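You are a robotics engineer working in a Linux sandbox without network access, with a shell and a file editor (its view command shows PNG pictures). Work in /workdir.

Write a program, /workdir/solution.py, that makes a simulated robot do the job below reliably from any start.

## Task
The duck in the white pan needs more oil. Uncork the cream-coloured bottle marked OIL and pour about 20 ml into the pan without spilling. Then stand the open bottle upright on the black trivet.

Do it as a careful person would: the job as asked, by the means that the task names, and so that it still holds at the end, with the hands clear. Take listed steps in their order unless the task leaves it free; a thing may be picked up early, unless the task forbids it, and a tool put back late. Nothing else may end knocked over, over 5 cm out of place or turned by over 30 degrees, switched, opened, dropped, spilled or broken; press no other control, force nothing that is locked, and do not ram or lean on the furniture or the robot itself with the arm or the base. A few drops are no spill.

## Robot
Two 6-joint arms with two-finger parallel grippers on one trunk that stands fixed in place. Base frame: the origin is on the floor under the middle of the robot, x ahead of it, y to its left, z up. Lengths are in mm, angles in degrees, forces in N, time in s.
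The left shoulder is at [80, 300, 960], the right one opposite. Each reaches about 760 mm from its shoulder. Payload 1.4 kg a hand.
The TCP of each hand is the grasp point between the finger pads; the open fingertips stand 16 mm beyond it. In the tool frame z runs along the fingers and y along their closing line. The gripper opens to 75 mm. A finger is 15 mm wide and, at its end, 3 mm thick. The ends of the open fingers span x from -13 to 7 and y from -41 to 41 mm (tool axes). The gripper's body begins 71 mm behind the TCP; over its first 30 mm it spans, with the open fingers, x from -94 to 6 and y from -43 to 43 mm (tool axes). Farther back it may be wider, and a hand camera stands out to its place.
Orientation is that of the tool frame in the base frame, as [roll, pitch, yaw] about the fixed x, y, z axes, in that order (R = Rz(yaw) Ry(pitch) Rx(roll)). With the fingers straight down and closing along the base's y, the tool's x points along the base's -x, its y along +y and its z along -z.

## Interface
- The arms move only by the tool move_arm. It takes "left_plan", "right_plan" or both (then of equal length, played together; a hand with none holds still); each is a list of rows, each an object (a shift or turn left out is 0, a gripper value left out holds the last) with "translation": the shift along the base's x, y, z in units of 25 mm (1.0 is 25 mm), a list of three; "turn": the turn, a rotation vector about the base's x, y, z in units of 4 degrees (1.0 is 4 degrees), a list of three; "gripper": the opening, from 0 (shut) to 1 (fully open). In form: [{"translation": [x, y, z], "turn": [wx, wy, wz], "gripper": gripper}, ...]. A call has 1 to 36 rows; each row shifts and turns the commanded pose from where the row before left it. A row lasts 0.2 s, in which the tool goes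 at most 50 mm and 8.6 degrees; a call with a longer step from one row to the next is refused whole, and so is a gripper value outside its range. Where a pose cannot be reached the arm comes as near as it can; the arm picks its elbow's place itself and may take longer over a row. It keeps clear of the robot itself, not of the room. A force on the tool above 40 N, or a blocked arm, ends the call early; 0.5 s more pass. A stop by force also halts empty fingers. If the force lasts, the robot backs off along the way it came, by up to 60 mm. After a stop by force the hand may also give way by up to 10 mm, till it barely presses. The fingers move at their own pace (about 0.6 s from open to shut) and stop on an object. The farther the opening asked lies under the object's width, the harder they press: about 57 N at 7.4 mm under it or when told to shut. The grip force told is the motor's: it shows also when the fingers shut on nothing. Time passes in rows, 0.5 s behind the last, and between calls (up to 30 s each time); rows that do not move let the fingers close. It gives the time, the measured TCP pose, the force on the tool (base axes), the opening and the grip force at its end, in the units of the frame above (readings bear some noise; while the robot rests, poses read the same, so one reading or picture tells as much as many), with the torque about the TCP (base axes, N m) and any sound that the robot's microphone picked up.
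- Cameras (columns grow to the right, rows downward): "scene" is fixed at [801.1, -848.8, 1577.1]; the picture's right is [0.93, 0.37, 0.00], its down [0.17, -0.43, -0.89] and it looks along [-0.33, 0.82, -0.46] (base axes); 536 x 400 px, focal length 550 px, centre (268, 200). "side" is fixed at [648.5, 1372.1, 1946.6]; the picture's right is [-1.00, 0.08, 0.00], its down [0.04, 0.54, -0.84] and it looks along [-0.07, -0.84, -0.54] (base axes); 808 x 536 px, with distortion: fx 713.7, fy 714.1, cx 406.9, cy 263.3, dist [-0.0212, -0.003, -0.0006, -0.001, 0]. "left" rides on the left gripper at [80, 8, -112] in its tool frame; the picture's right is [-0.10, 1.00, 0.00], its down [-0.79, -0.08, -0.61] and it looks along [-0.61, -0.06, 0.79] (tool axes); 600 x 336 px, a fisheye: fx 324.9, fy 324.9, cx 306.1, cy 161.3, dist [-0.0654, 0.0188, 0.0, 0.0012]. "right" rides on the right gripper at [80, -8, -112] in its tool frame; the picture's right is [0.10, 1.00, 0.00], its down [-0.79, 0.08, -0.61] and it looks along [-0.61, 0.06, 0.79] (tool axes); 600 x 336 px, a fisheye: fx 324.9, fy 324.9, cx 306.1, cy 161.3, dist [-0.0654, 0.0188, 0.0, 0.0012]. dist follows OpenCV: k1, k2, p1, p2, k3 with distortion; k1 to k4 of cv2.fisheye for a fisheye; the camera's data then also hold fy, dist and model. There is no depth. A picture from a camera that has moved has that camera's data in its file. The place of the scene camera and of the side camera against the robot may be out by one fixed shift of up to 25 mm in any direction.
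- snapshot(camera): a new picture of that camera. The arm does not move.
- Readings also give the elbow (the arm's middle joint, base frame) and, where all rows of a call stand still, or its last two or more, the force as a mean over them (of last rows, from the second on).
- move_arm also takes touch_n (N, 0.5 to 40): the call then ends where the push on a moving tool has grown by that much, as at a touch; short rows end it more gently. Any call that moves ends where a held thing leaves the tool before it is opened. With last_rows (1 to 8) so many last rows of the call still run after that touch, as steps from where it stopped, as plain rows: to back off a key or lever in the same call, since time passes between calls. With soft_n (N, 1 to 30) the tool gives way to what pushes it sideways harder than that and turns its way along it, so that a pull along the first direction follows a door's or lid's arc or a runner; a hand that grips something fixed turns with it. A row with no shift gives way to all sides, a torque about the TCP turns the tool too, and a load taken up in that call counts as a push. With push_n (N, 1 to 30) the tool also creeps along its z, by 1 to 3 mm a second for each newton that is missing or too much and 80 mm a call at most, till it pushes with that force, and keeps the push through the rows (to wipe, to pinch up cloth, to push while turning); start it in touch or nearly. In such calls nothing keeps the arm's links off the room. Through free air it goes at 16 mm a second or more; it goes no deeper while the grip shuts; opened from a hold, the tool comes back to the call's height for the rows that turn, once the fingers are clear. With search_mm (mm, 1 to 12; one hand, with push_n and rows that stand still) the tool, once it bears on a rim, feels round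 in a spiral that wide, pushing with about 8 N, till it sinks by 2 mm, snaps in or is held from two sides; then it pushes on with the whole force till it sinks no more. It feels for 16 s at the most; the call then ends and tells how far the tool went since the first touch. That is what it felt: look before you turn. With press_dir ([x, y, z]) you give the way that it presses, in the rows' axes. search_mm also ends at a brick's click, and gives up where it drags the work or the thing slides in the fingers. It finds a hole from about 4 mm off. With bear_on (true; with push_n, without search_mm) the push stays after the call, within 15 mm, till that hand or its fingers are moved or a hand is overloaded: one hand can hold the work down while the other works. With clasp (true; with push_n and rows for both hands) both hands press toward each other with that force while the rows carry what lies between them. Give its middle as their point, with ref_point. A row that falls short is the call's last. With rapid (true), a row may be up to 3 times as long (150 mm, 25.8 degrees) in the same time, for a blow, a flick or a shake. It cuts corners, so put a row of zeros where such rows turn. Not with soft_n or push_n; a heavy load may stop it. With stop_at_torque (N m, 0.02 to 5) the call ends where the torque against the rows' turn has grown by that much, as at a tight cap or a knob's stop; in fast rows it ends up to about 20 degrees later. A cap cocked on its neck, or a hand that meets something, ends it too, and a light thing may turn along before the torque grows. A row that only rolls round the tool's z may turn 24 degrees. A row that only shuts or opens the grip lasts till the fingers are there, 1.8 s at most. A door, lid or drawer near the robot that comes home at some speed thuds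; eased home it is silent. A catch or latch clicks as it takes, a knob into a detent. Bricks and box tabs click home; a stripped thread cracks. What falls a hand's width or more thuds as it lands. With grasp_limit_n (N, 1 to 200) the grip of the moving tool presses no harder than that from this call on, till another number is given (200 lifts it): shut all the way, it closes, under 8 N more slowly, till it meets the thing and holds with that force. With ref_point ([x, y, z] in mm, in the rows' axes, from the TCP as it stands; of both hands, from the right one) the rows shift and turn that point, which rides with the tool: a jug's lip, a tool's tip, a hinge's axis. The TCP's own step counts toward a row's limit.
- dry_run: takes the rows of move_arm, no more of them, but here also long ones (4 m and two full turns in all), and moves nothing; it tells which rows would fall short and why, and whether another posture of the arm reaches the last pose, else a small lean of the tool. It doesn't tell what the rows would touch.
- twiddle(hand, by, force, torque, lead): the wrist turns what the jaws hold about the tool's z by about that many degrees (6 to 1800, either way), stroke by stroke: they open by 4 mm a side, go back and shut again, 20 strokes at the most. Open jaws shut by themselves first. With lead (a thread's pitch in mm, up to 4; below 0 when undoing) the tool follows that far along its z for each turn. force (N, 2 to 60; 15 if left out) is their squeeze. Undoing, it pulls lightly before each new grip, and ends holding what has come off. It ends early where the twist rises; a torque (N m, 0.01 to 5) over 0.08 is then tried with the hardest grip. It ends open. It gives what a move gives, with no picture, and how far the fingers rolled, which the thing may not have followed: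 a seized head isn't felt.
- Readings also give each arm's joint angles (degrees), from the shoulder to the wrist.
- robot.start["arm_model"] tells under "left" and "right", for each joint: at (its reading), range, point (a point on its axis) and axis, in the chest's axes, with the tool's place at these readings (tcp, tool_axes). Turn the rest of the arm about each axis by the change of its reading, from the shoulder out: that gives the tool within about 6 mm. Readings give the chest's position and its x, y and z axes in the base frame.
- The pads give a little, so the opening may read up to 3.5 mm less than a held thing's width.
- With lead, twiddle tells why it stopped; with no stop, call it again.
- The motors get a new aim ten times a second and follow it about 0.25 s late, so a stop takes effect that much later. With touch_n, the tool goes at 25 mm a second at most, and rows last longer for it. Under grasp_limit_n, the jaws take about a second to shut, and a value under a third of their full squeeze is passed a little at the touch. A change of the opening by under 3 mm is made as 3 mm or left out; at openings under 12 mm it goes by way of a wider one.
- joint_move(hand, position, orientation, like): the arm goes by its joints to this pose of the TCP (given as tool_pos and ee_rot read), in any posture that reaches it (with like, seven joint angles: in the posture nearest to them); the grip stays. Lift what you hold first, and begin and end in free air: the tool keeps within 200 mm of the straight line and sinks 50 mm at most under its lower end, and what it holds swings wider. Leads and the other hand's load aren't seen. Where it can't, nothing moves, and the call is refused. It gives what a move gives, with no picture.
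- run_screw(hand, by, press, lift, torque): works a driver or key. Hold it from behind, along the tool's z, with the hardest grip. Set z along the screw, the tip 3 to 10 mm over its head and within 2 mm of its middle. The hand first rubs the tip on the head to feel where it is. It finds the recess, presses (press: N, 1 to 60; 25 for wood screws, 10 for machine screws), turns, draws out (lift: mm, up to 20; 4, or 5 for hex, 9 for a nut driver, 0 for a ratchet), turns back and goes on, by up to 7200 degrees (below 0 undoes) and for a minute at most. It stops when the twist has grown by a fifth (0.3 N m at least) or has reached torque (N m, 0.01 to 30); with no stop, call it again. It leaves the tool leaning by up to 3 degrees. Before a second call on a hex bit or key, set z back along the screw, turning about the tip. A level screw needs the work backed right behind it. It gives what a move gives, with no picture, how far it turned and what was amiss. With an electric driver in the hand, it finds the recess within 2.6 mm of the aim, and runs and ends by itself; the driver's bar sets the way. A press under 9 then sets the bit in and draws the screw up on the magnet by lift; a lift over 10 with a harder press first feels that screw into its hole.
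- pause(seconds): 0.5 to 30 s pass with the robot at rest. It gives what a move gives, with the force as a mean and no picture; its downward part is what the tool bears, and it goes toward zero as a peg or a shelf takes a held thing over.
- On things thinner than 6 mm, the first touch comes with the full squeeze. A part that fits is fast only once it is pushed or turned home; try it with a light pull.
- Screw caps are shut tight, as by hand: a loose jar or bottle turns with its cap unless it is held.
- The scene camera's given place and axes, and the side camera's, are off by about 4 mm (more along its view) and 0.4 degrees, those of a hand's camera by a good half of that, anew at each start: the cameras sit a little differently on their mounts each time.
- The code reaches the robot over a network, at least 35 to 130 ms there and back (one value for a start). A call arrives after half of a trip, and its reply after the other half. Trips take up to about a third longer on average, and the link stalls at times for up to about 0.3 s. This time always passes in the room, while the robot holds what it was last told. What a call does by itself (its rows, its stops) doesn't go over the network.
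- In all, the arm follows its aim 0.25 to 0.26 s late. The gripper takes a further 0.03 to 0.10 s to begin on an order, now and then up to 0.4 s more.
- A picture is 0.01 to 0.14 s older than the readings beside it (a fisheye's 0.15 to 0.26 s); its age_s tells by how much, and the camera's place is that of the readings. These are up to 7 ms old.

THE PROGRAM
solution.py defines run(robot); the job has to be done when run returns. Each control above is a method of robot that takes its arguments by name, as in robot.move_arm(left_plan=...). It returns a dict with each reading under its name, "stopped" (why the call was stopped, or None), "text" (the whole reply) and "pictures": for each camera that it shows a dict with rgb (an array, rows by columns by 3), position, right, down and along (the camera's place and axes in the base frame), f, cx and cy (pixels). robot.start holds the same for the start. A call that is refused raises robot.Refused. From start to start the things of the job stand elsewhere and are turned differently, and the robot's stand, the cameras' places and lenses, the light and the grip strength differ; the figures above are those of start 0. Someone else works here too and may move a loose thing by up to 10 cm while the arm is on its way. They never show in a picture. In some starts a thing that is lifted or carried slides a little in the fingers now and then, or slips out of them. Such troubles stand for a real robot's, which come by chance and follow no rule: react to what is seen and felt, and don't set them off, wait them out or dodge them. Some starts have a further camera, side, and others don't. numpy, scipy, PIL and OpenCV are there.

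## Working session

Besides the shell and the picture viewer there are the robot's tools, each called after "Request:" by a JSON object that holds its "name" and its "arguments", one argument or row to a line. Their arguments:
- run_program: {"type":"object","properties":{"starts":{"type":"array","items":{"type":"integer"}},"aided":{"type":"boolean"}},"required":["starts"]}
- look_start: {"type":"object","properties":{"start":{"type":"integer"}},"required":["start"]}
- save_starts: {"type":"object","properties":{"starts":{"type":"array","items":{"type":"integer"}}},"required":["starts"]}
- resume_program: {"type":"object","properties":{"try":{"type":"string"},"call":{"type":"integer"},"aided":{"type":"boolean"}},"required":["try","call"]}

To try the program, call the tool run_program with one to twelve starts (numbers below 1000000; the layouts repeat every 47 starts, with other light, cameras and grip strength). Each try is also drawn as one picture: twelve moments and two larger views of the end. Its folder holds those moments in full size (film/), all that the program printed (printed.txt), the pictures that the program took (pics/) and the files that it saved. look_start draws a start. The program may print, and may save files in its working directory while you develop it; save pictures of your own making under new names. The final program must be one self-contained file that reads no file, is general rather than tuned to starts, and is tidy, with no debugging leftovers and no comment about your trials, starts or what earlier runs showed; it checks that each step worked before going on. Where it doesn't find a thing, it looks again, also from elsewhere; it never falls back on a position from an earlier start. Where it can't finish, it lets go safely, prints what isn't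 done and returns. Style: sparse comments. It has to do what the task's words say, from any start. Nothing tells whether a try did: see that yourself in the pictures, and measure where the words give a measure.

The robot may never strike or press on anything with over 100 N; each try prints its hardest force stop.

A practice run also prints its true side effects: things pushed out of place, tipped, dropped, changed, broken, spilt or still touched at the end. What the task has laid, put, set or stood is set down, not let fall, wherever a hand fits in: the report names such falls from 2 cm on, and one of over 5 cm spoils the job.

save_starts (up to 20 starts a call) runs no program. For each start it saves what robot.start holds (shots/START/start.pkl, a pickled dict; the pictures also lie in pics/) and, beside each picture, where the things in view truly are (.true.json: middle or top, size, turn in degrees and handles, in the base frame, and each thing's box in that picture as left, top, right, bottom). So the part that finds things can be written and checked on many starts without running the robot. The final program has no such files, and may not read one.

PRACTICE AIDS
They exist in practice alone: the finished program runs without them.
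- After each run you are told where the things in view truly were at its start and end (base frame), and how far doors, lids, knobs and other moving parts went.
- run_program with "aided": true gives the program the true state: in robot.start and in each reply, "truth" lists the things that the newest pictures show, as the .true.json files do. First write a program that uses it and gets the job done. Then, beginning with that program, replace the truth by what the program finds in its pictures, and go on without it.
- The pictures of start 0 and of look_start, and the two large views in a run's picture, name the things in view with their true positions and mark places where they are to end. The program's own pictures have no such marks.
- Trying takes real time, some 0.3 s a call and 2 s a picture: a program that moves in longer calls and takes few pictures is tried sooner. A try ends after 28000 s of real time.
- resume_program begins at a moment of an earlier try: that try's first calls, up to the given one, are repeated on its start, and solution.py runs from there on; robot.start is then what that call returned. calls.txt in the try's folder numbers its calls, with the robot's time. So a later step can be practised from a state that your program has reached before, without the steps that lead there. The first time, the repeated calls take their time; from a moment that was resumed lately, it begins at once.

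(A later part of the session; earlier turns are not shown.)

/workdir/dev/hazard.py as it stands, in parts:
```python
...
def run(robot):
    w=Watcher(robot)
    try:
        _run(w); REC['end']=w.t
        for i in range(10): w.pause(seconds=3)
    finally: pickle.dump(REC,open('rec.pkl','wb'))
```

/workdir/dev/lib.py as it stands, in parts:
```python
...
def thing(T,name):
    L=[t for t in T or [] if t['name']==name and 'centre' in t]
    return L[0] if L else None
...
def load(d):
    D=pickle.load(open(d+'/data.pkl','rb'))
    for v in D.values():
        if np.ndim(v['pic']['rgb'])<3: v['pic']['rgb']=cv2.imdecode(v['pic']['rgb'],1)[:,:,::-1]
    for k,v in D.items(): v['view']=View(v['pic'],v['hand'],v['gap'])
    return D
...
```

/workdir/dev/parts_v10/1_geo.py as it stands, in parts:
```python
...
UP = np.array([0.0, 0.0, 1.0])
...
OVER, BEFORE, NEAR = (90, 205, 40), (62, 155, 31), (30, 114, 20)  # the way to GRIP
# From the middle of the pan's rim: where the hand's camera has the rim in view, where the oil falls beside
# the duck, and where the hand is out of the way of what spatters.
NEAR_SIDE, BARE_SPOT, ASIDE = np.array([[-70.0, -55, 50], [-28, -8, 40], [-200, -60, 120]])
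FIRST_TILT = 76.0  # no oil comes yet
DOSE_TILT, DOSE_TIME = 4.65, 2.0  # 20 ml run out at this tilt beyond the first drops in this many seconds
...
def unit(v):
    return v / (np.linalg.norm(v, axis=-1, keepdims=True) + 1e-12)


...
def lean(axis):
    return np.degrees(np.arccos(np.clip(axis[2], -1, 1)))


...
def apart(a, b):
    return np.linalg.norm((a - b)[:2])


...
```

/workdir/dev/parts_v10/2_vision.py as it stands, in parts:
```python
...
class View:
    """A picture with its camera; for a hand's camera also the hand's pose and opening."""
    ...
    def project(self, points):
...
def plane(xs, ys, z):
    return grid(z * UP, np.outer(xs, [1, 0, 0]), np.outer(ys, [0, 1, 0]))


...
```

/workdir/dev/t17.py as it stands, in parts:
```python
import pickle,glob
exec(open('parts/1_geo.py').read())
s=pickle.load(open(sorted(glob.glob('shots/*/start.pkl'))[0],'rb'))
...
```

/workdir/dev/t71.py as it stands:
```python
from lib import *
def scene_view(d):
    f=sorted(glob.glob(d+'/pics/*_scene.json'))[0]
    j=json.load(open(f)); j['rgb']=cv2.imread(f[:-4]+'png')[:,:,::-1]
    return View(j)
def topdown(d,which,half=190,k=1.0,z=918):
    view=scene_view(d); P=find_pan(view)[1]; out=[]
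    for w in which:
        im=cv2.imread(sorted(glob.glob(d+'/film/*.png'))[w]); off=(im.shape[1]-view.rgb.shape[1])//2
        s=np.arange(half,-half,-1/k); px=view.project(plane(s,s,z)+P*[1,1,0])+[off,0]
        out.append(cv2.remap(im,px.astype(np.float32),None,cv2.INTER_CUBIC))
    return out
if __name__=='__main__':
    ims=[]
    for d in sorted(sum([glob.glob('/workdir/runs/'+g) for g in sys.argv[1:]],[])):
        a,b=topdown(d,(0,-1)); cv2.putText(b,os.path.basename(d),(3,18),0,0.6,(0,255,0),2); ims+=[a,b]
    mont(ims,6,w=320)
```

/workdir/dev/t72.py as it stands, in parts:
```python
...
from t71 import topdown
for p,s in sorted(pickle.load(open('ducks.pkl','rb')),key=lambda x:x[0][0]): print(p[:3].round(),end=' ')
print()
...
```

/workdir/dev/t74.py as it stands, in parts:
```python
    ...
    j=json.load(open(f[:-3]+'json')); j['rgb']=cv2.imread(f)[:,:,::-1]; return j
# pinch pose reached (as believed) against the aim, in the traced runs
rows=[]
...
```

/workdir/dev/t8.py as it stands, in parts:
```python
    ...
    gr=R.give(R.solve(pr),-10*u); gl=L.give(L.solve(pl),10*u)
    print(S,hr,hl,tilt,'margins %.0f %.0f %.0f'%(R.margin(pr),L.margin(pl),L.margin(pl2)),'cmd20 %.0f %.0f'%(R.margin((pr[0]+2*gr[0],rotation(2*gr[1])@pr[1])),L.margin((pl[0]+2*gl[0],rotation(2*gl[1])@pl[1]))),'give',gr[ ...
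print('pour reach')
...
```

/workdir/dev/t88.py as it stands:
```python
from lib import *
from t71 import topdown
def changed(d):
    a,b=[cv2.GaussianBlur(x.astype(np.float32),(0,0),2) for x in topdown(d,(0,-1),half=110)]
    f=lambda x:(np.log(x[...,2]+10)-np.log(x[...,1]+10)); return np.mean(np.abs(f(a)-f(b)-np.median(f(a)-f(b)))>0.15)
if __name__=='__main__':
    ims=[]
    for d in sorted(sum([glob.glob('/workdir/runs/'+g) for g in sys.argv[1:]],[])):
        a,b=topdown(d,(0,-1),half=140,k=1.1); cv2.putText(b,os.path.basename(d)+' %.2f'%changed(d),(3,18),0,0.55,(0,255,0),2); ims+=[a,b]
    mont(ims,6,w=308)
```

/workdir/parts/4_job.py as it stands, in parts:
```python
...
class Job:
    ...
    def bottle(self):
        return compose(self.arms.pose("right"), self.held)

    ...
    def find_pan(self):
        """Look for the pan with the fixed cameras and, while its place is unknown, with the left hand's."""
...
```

```bash
cd /workdir/dev && cat > t92.py <<'E'
from lib import *
def one(d):
    R=pickle.load(open(d+'/rec.pkl','rb')); m=R['marks'][0]; t0=m['t']
    S=[(t,View(dict(p,rgb=cv2.imdecode(p['rgb'],1)[:,:,::-1])),T) for t,p,T in R['scene']]
    P=find_pan(S[-1][1])[1]; s=np.arange(110,-110,-1.); px=S[0][1].project(plane(s,s,918)+P*[1,1,0]).astype(np.float32)
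    def f(v):
        x=cv2.GaussianBlur(cv2.remap(v.rgb,px,None,cv2.INTER_CUBIC),(0,0),1.5); x=np.log(np.maximum(x[...,0],0)+10)-np.log(np.maximum(x[...,1],0)+10); return x-np.median(x)
    F=[(t-t0,f(v)) for t,v,_ in S[1:]]
    tr=[T for t,T in R['right'] if t<=t0+0.01][-1]; b=thing(tr,'oil bottle'); pan=thing(tr,'shallow casserole pan')
    ax=m['bottle'][1][:,2]; t=np.radians(b['tilt']); ax=unit(ax*[1,1,0])*np.sin(t)+UP*np.cos(t)
    lip=np.array(b['centre'])+76*ax-np.array(pan['centre'])*[1,1,0]
    print(os.path.basename(d),pan['centre'][:2],'lip',lip.round(),'gap %.0f tilt %.0f end %.0f'%(m['gap'],b['tilt'],R['end']-t0))
    print('     ',' '.join('%.0f:%d'%(t2,1000*np.mean(np.abs(a-b)>0.15)) for (t1,a),(t2,b) in zip(F,F[1:])))
for d in sorted(sum([glob.glob('/workdir/runs/'+g) for g in sys.argv[1:]],[])): one(d)
E
python t92.py '103*'; python t88.py '103*'
```

```text
103_start1026 [770.0, -60.0] lip [ -28.    0. 1024.] gap 49 tilt 89 end 23
      6:14 9:0 10:0 11:0 12:0 13:0 14:0 15:0 15:0 16:0 18:0 19:0 20:0 22:0 23:0 28:0 31:0 35:0 39:0 42:0 46:0 50:0 53:0 57:0 60:0
103_start1027 [770.0, -10.0] lip [ -42.   -9. 1026.] gap 48 tilt 90 end 23
      8:30 10:1 11:1 12:1 13:0 14:0 14:0 15:1 17:0 18:0 20:0 21:3 23:1 28:3 31:1 35:2 38:2 42:1 46:2 49:2 53:2 57:2 60:1
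103_start1031 [770.0, 40.0] lip [ -62.  -20. 1040.] gap 49 tilt 90 end 22
      7:20 9:0 10:0 12:0 12:0 13:0 14:0 15:0 16:0 18:0 19:0 21:1 22:0 27:2 30:0 34:0 38:0 41:0 45:0 48:0 52:0 56:0 59:0
103_start1033 [770.0, -10.0] lip [ -40.  -22. 1044.] gap 43 tilt 91 end 22
      7:48 9:1 10:0 11:0 12:1 13:0 14:1 15:0 16:1 17:0 19:1 20:1 22:1 26:2 30:1 34:1 37:0 41:1 45:0 48:1 52:1 56:1 59:0
103_start1036 [770.0, -60.0] lip [ -30.  -13. 1043.] gap 48 tilt 90 end 24
      7:60 9:0 10:0 12:0 13:0 14:0 14:0 15:0 16:0 18:0 19:0 21:0 22:0 24:0 28:0 32:0 36:0 39:0 43:0 47:0 50:0 54:0 58:0 61:0
103_start1038 [770.0, 40.0] lip [ -65.  -26. 1039.] gap 49 tilt 91 end 24
      7:302 9:239 10:233 11:208 12:198 13:207 14:215 15:207 16:239 16:251 18:292 20:365 21:306 23:292 24:270 29:404 33:357 36:393 40:349 44:326 47:263 51:358 55:386 58:351 62:348
103_start1039 [770.0, -60.0] lip [ -23.  -24. 1041.] gap 48 tilt 91 end 22
      7:39 9:7 11:1 12:3 12:0 14:2 14:2 16:4 17:4 19:4 21:2 22:3 27:29 31:198 34:264 38:280 42:358 46:385 49:327 53:331 57:335 61:392
103_start1040 [770.0, -60.0] lip [ -30.   -4. 1017.] gap 49 tilt 92 end 26
      7:36 9:0 10:0 11:0 12:0 13:0 14:0 15:0 16:0 17:0 18:0 19:0 21:0 22:0 24:0 26:0 30:0 34:0 37:0 41:0 45:0 48:0 52:0 56:0 59:0 63:0
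103_start1041 [820.0, -210.0] lip [ -51.  -11. 1054.] gap 43 tilt 90 end 23
      7:17 9:0 10:0 12:12 13:49 14:76 14:101 15:121 16:82 17:164 19:154 20:179 22:170 23:172 28:273 32:228 35:266 39:182 42:201 46:188 50:170 53:213 57:266 61:253
103_start1042 [770.0, 40.0] lip [ -59.  -12. 1025.] gap 48 tilt 90 end 29
      8:8 10:0 11:0 13:0 14:0 15:0 16:0 17:0 18:0 19:0 20:0 21:0 23:0 24:0 26:0 28:0 29:0 34:0 38:0 42:0 45:0 49:0 53:0 57:0 60:0 64:0 68:0
103_start1043 [820.0, -210.0] lip [ -39.   -3. 1029.] gap 49 tilt 89 end 25
      7:471 10:0 11:0 12:0 13:0 14:0 15:0 16:0 17:0 18:0 20:0 22:0 24:0 25:0 30:0 33:0 37:0 41:0 44:0 48:0 52:0 56:0 59:0 63:0
103_start1044 [770.0, -60.0] lip [ -38.   -3. 1029.] gap 43 tilt 91 end 22
      7:15 9:0 10:0 11:0 12:0 13:0 14:0 14:0 16:1 17:0 18:0 20:0 22:0 26:0 30:0 33:0 37:0 40:0 44:0 48:1 51:0 55:0 58:0
```

View /workdir/dev/v.png

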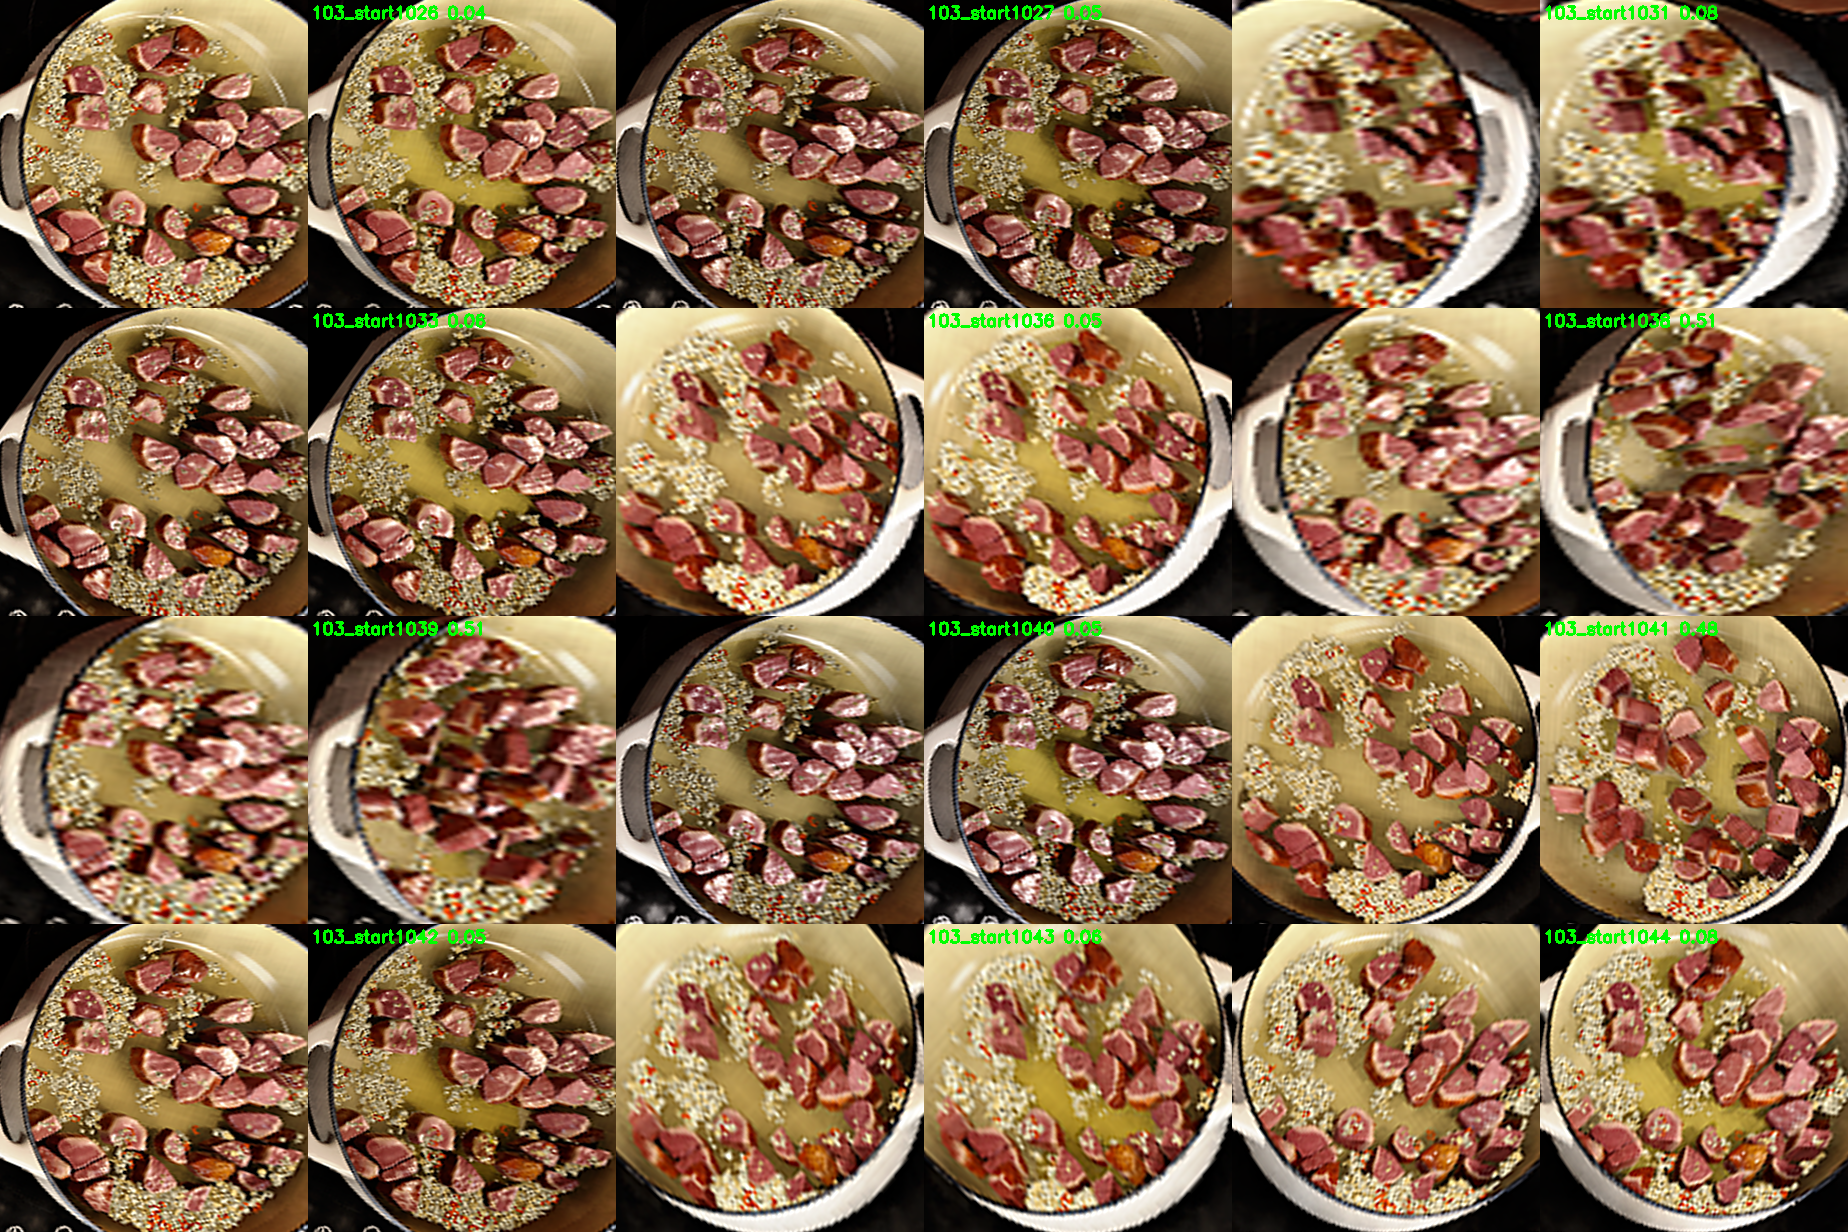

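```bash
cd /workdir/dev && cat > t93.py <<'E'
from lib import *
from t88 import changed
def rows(globs):
  for d in sorted(sum([glob.glob('/workdir/runs/'+g) for g in globs],[])):
    if os.path.exists(d+'/rec.pkl'):
        R=pickle.load(open(d+'/rec.pkl','rb'))
        if not R['marks']: continue
        m=R['marks'][0]; tr=[T for t,T in R['right'] if t<=m['t']+0.01][-1]; bottle,rim,gap=m['bottle'],m['rim'],m['gap']
    elif os.path.exists(d+'/data.pkl'):
        D=pickle.load(open(d+'/data.pkl','rb')); V=[v for v in D.values() if 'bottle' in v and 'rim' in v]
        if not V or not V[-1]['truth']: continue
        v=V[-1]; tr,bottle,rim,gap=v['truth'],v['bottle'],v['rim'],v['gap']
    else: continue
    b=thing(tr,'oil bottle'); pan=thing(tr,'shallow casserole pan')
    ax=bottle[1][:,2]; t=np.radians(b['tilt']); ax=unit(ax*[1,1,0])*np.sin(t)+UP*np.cos(t)
    P=np.array(pan['centre'])*[1,1,0]+963*UP
    lip=np.array(b['centre'])+76*ax-P; read=bottle[0]+152*bottle[1][:,2]
    yield d,P,lip,read-rim,rim-P,gap,b['tilt']-lean(bottle[1][:,2])
if __name__=='__main__':
    for d,P,lip,rel,off,gap,skew in rows(sys.argv[1:]):
        print('%-14s'%os.path.basename(d)[:].replace('start',''),P[:2].astype(int),'true',lip.round().astype(int),'believed',rel.round().astype(int),'err',(lip-rel).round().astype(int),'rimoff',off.round().astype(int),'%.0f %.0f'%(gap,skew),'%.2f'%changed(d))
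E
python t93.py '103*' '053*'
```

```text
053_188        [770 -60] true [-38  -9  80] believed [-36  -9  84] err [-2  0 -3] rimoff [ 13  -2 -14] 43 0 0.05
053_189        [ 770 -110] true [-33  -6  79] believed [-30  -6  75] err [-2  0  4] rimoff [ 3 -4  6] 49 1 0.15
053_192        [770  40] true [-63 -19  62] believed [-61 -21  62] err [-3  3  0] rimoff [-2  3 10] 49 -2 0.08
053_193        [770 -60] true [-29 -33  87] believed [-35  -8  72] err [  6 -25  15] rimoff [  0 -30  30] 49 7 0.07
053_195        [ 820 -210] true [-51  -7  63] believed [-45  -5  55] err [-5 -2  8] rimoff [-14   5  23] 43 -4 0.41
053_197        [ 820 -210] true [-39  -5  66] believed [-40  -7  66] err [1 2 0] rimoff [3 2 4] 48 -1 0.05
053_199        [ 770 -160] true [-28  -6  79] believed [-29  -7  80] err [ 0  0 -2] rimoff [ 3 -1  1] 43 -1 0.04
053_204        [770 -60] true [-25 -10  72] believed [-31  -5  67] err [ 6 -5  4] rimoff [ 0  1 14] 48 -2 0.43
053_207        [770 -10] true [-48 -18  70] believed [-47 -16  67] err [-1 -2  3] rimoff [-2 -3 16] 48 -1 0.05
053_210        [ 770 -110] true [-23  -3  75] believed [-27  -6  77] err [ 4  3 -2] rimoff [-1  0 13] 43 3 0.05
053_223        [770 -60] true [-41  -2  68] believed [-34 -10  66] err [-7  8  2] rimoff [-16   5  28] 43 -3 0.06
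053_225        [770 -60] true [-26   3  52] believed [-30  -7  58] err [ 4 11 -6] rimoff [-4  4 16] 43 -1 0.05
103_1026       [770 -60] true [-28   0  61] believed [-34 -10  72] err [  6  10 -11] rimoff [-3  7 20] 49 3 0.04
103_1027       [770 -10] true [-42  -9  63] believed [-47 -16  68] err [ 5  7 -5] rimoff [ 0  7 12] 48 -1 0.05
103_1031       [770  40] true [-62 -20  77] believed [-67 -26  85] err [ 5  6 -8] rimoff [15  0 -9] 49 4 0.08
103_1033       [770 -10] true [-40 -22  81] believed [-39 -11  77] err [ -1 -11   4] rimoff [  8 -15  -1] 43 3 0.06
103_1036       [770 -60] true [-30 -13  80] believed [-28  -7  75] err [-2 -6  5] rimoff [-2 -5 11] 48 -2 0.05
103_1038       [770  40] true [-65 -26  76] believed [-63 -23  69] err [-2 -3  6] rimoff [-2 -3 14] 49 -2 0.51
103_1039       [770 -60] true [-23 -24  78] believed [-32  -9  72] err [  9 -15   5] rimoff [  6 -24  22] 48 7 0.51
103_1040       [770 -60] true [-30  -4  54] believed [-33  -8  55] err [ 2  3 -1] rimoff [-6  7 19] 49 -3 0.05
103_1041       [ 820 -210] true [-51 -11  91] believed [-48  -7  83] err [-3 -3  8] rimoff [-10   3  24] 43 -4 0.48
103_1042       [770  40] true [-59 -12  62] believed [-61 -23  69] err [ 1 11 -7] rimoff [-3  5 11] 48 1 0.05
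103_1043       [ 820 -210] true [-39  -3  66] believed [-39  -8  70] err [ 0  4 -4] rimoff [3 4 0] 49 -1 0.06
103_1044       [770 -60] true [-38  -3  66] believed [-39 -10  67] err [ 2  7 -1] rimoff [-11   7  30] 43 -1 0.08
```

```bash
cd /workdir/dev && cat > t94.py <<'E'
from lib import *
from t71 import topdown
from t93 import rows
from t88 import changed
acc=[]
for d in sorted(glob.glob('/workdir/runs/10[23]*')):
    acc.append(topdown(d,(0,),half=140,k=3,z=918)[0].astype(np.float32))
im=np.mean(acc,0).astype(np.uint8); im=cv2.addWeighted(im,1.8,cv2.GaussianBlur(im,(0,0),8),-0.8,0)
px=lambda x,y:(int((140-y)*3),int((140-x)*3))
for p,s in pickle.load(open('ducks.pkl','rb')): cv2.ellipse(im,px(*p[:2]),(int(s[0]*1.5),int(s[1]*1.5)),0,0,360,(255,255,255),1)
for v in range(-100,101,50):
    cv2.line(im,px(v,-140),px(v,140),(90,90,90),1); cv2.line(im,px(-140,v),px(140,v),(90,90,90),1)
for d,P,lip,*_ in rows(['041*','042*','046*','05[013]*','103*']):
    c=changed(d); cv2.circle(im,px(*lip[:2]),5,(0,0,255) if c>0.28 else (0,200,255) if c>0.1 else (0,160,0),-1); cv2.circle(im,px(*lip[:2]),5,(0,0,0),1)
cv2.imwrite('v.png',im)
E
python t94.py
```

```text
(no output)
```

View /workdir/dev/v.png

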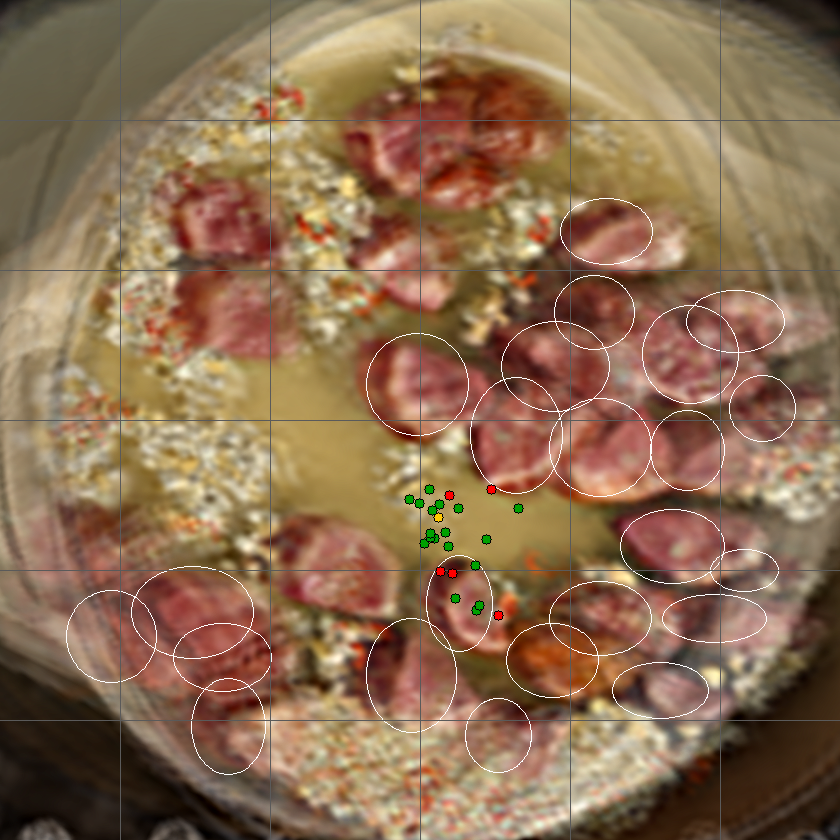

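```bash
cd /workdir/runs && for r in 053_start207 053_start192 053_start195; do echo == $r; grep -n -A14 "see measure_rim" $r/log.txt | grep -v yellowing | cut -c1-200 | head -12; grep -B3 "< dose" $r/log.txt | cut -c1-200| head -1; grep " right 2/" $r/log.txt | tail -12 | sed -n '1p;6p' | cut -c1-200; done; grep -n "728\|BARE" 053_start207/solution.py | cut -c1-180
```

```text
== 053_start207
164: 103.1   see measure_rim 20 right (0.657 [767.6 -13.2 979.4]) true [741.0, -125.0, 1040.0] 147.0 70
165- 105.4      right 5/1 [ 731.3  -99.2 1076.3] head 15 pitch 9.4 gap 48.5 F [-7.0, -3.2, -3.2] q [ 22.  48.  58.  -6.  97. -75.] [ 3. -0. 30.]
166- 106.8      right 4/1 [ 742.2  -96.5 1070.6] head 14 pitch 9.1 gap 48.5 F [-9.3, -3.5, -3.3] q [ 22.  52.  52.  -5.  97. -75.] [ 2. -0. 28.]
167- 108.1      right 4/1 [ 746.8  -94.  1061.8] head 14 pitch 10.3 gap 48.5 F [0.8, -0.6, -2.6] q [ 22.  54.  49.  -3.  98. -75.] [ 2. -1. 29.]
168- 108.1 > held_well 10
169- 108.1 > check_hold
170- 108.1   see measure_held 21 right (0.552 <[79.5 -1.7 25.3] z[-55.7   0.3] h-90>) true [758.0, -99.0, 1048.0] 140.0 74
171- 108.1 < check_hold None
172- 108.1 < held_well True
173- 108.1 > dose
174- 108.1   flicker 22 t  tilt 74.5 [1, 1, 2, 2] true [758.0, -99.0, 1048.0] 74 read [ 755.4  -97.9 1060.4]
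175- 109.9      right 2/0 [ 747.2  -93.8 1061.6] head 14 pitch 10.3 gap 48.5 F [-5.5, -3.4, -3.2] q [ 22.  55.  49.  -3.  98. -75.] [ 1. -1. 29.]
 160.8      right 2/5 [ 749.9  -92.  1050.8] head 16 pitch 11.4 gap 48.5 F [15.5, 6.2, -1.5] q [ 22.  55.  54.  -7.  96. -95.] [-1. -3. 40.]
 143.3      right 2/0 [ 748.1  -92.8 1050.4] head 15 pitch 11.3 gap 48.5 F [0.2, -0.1, -2.8] q [ 22.  55.  52.  -5.  97. -85.] [ 0. -2. 40.]
 151.3      right 2/0 [ 748.7  -92.6 1050.6] head 15 pitch 11.4 gap 48.5 F [5.5, 2.4, -1.8] q [ 22.  55.  52.  -6.  96. -88.] [-0. -2. 40.]
== 053_start192
159:  98.0   see measure_rim 20 right (0.608 [767.5  42.5 972.6]) true [742.0, -81.0, 1044.0] 144.0 69
160- 100.4      right 5/1 [ 723.7  -49.8 1067.8] head 19 pitch 9.6 gap 48.7 F [-5.2, -2.4, -0.9] q [ 26.  51.  54.  -6.  97. -75.] [ 3.  0. 25.]
161- 101.8      right 4/1 [ 731.8  -46.8 1058.7] head 18 pitch 9.7 gap 48.7 F [-7.6, -4.2, -3.3] q [ 26.  54.  50.  -5.  97. -75.] [ 2.  0. 28.]
162- 102.9      right 3/1 [ 736.8  -44.2 1056.8] head 18 pitch 9.9 gap 48.7 F [-9.3, -5.2, -3.6] q [ 26.  57.  46.  -3.  98. -74.] [ 3. -0. 27.]
163- 102.9 > held_well 10
164- 102.9 > check_hold
165- 102.9   see measure_held 21 right (0.653 <[77.9 -1.6 28. ] z[-55.7   0. ] h-90>) true [749.0, -48.0, 1046.0] 136.0 72
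166- 102.9 < check_hold None
167- 102.9 < held_well True
168- 102.9 > dose
169- 102.9   flicker 22 t  tilt 73.9 [2, 2, 2, 2] true [749.0, -48.0, 1046.0] 72 read [ 747.7  -45.2 1055.5]
170- 104.8      right 2/0 [ 737.   -44.4 1056.9] head 18 pitch 10.1 gap 48.7 F [-9.5, -5.1, -3.4] q [ 26.  57.  46.  -2.  98. -74.] [ 3.  0. 27.]
 163.1      right 2/5 [ 739.2  -41.  1041.3] head 20 pitch 11.6 gap 48.7 F [14.9, 6.9, -1.5] q [ 26.  57.  51.  -7.  95. -97.] [ 0. -3. 43.]
 144.8      right 2/0 [ 738.5  -42.7 1048.6] head 19 pitch 11.0 gap 48.7 F [3.5, 1.4, -1.3] q [ 26.  57.  48.  -4.  97. -86.] [ 1. -2. 36.]
 153.2      right 2/0 [ 738.6  -42.2 1047.3] head 19 pitch 11.1 gap 48.7 F [4.5, 2.5, -1.8] q [ 26.  57.  49.  -5.  97. -89.] [ 1. -2. 37.]
== 053_start195
178: 109.2   see measure_rim 21 right (0.484 [ 805.9 -204.8  986.1]) true [771.0, -334.0, 1028.0] 16.0 73
179- 111.8      right 6/1 [ 758.5 -287.4 1061. ] head -1 pitch 11.5 gap 42.8 F [1.2, -0.1, -4.6] q [  6.  48.  60.  -7.  97. -80.] 
180- 113.2      right 4/1 [ 765.5 -287.1 1099.3] head -1 pitch 6.8 gap 42.8 F [2.3, 0.4, -1.3] q [  6.  49.  54.  -6.  98. -80.] 
181- 114.8      right 5/1 [ 771.5 -284.2 1063.6] head -1 pitch 10.5 gap 42.8 F [-8.4, -1.6, -3.8] q [  6.  52.  53.  -5.  98. -80.] 
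182- 114.8 > held_well 10
183- 114.8 > check_hold
184- 114.8   see measure_held 22 right (0.682 <[77.9 -1.2 23.5] z[-55.8   0.4] h-178>) true [786.0, -298.0, 1044.0] 15.0 76
185- 114.8 < check_hold None
186- 114.8 < held_well True
187- 114.8 > dose
188- 114.8   flicker 23 t  tilt 79.6 [2, 2, 2, 2] true [786.0, -298.0, 1044.0] 76 read [ 777.6 -288.3 1062.6]
189- 116.7      right 2/0 [ 772.8 -283.2 1066.1] head -1 pitch 10.5 gap 42.8 F [0.6, -0.7, -2.3] q [  7.  53.  52.  -4.  98. -80.] 
 168.2      right 2/5 [ 774.8 -278.5 1049.9] head 1 pitch 11.9 gap 42.8 F [5.3, 1.1, -2.2] q [  6.  53.  57.  -8.  96. -98.] 
 148.5      right 2/0 [ 773.8 -280.2 1055.2] head -0 pitch 11.4 gap 42.8 F [5.2, 0.8, -2.1] q [  7.  53.  55.  -6.  97. -89.] 
 157.5      right 2/0 [ 774.2 -279.7 1052.3] head 0 pitch 11.8 gap 42.8 F [5.6, 0.2, -1.3] q [  7.  53.  55.  -6.  96. -92.] 
27:NEAR_SIDE, BARE_SPOT, ASIDE = np.array([[-70.0, -55, 50], [-28, -8, 40], [-200, -60, 120]])
934:        reach = min(apart(spot, shoulder), 728 - max(z - 1050, 0))  # a stretched arm is unsteady
983:            self.rim, spot = rim if score > 0.35 else self.rim, BARE_SPOT
```

```bash
cd /workdir && python - <<'E'
p='parts/1_geo.py'; s=open(p).read()
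old=s[s.index("# From the middle of the pan's rim"):s.index("FIRST_TILT =")]
new='''# From the middle of the pan's rim: where the hand's camera has the rim in view, where the hand is out of the
# way of what spatters, and two spots where the oil falls beside the duck.
NEAR_SIDE, ASIDE, WIDE_SPOT, NEAR_SPOT = np.array([[-70.0, -55, 50], [-200, -60, 120], [-23, 5, 40], [-37, -47, 40]])
STEADY_REACH = 728.0  # of the lip from the shoulder; a stretched arm is unsteady
'''
open(p,'w').write(s.replace(old,new))
p='parts/4_job.py'; s=open(p).read()
s=s.replace("728 - max(z - 1050, 0))  # a stretched arm is unsteady","STEADY_REACH - max(z - 1050, 0))")
s=s.replace('''            self.rim, spot = rim if score > 0.35 else self.rim, BARE_SPOT
''','''            self.rim = rim if score > 0.35 else self.rim
            spot = WIDE_SPOT if apart(self.rim + WIDE_SPOT, arms.chain["right"].shoulder) < STEADY_REACH - 8 else NEAR_SPOT
''')
open(p,'w').write(s)
s=open('dev/hazard.py').read().replace("        for i in range(10): w.pause(seconds=3)\n","")
open('dev/hazard.py','w').write(s)
E
./build.sh dev/hazard.py; grep -n "SPOT\|STEADY" solution.py | cut -c1-170; python -c "
print([47*23+m for m in (4,7,8,9,15,19,25,28,29,31,40,44)])"
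```

```text
27:NEAR_SIDE, ASIDE, WIDE_SPOT, NEAR_SPOT = np.array([[-70.0, -55, 50], [-200, -60, 120], [-23, 5, 40], [-37, -47, 40]])
28:STEADY_REACH = 728.0  # of the lip from the shoulder; a stretched arm is unsteady
955:        reach = min(apart(spot, shoulder), STEADY_REACH - max(z - 1050, 0))
1007:            spot = WIDE_SPOT if apart(self.rim + WIDE_SPOT, arms.chain["right"].shoulder) < STEADY_REACH - 8 else NEAR_SPOT
[1085, 1088, 1089, 1090, 1096, 1100, 1106, 1109, 1110, 1112, 1121, 1125]
```

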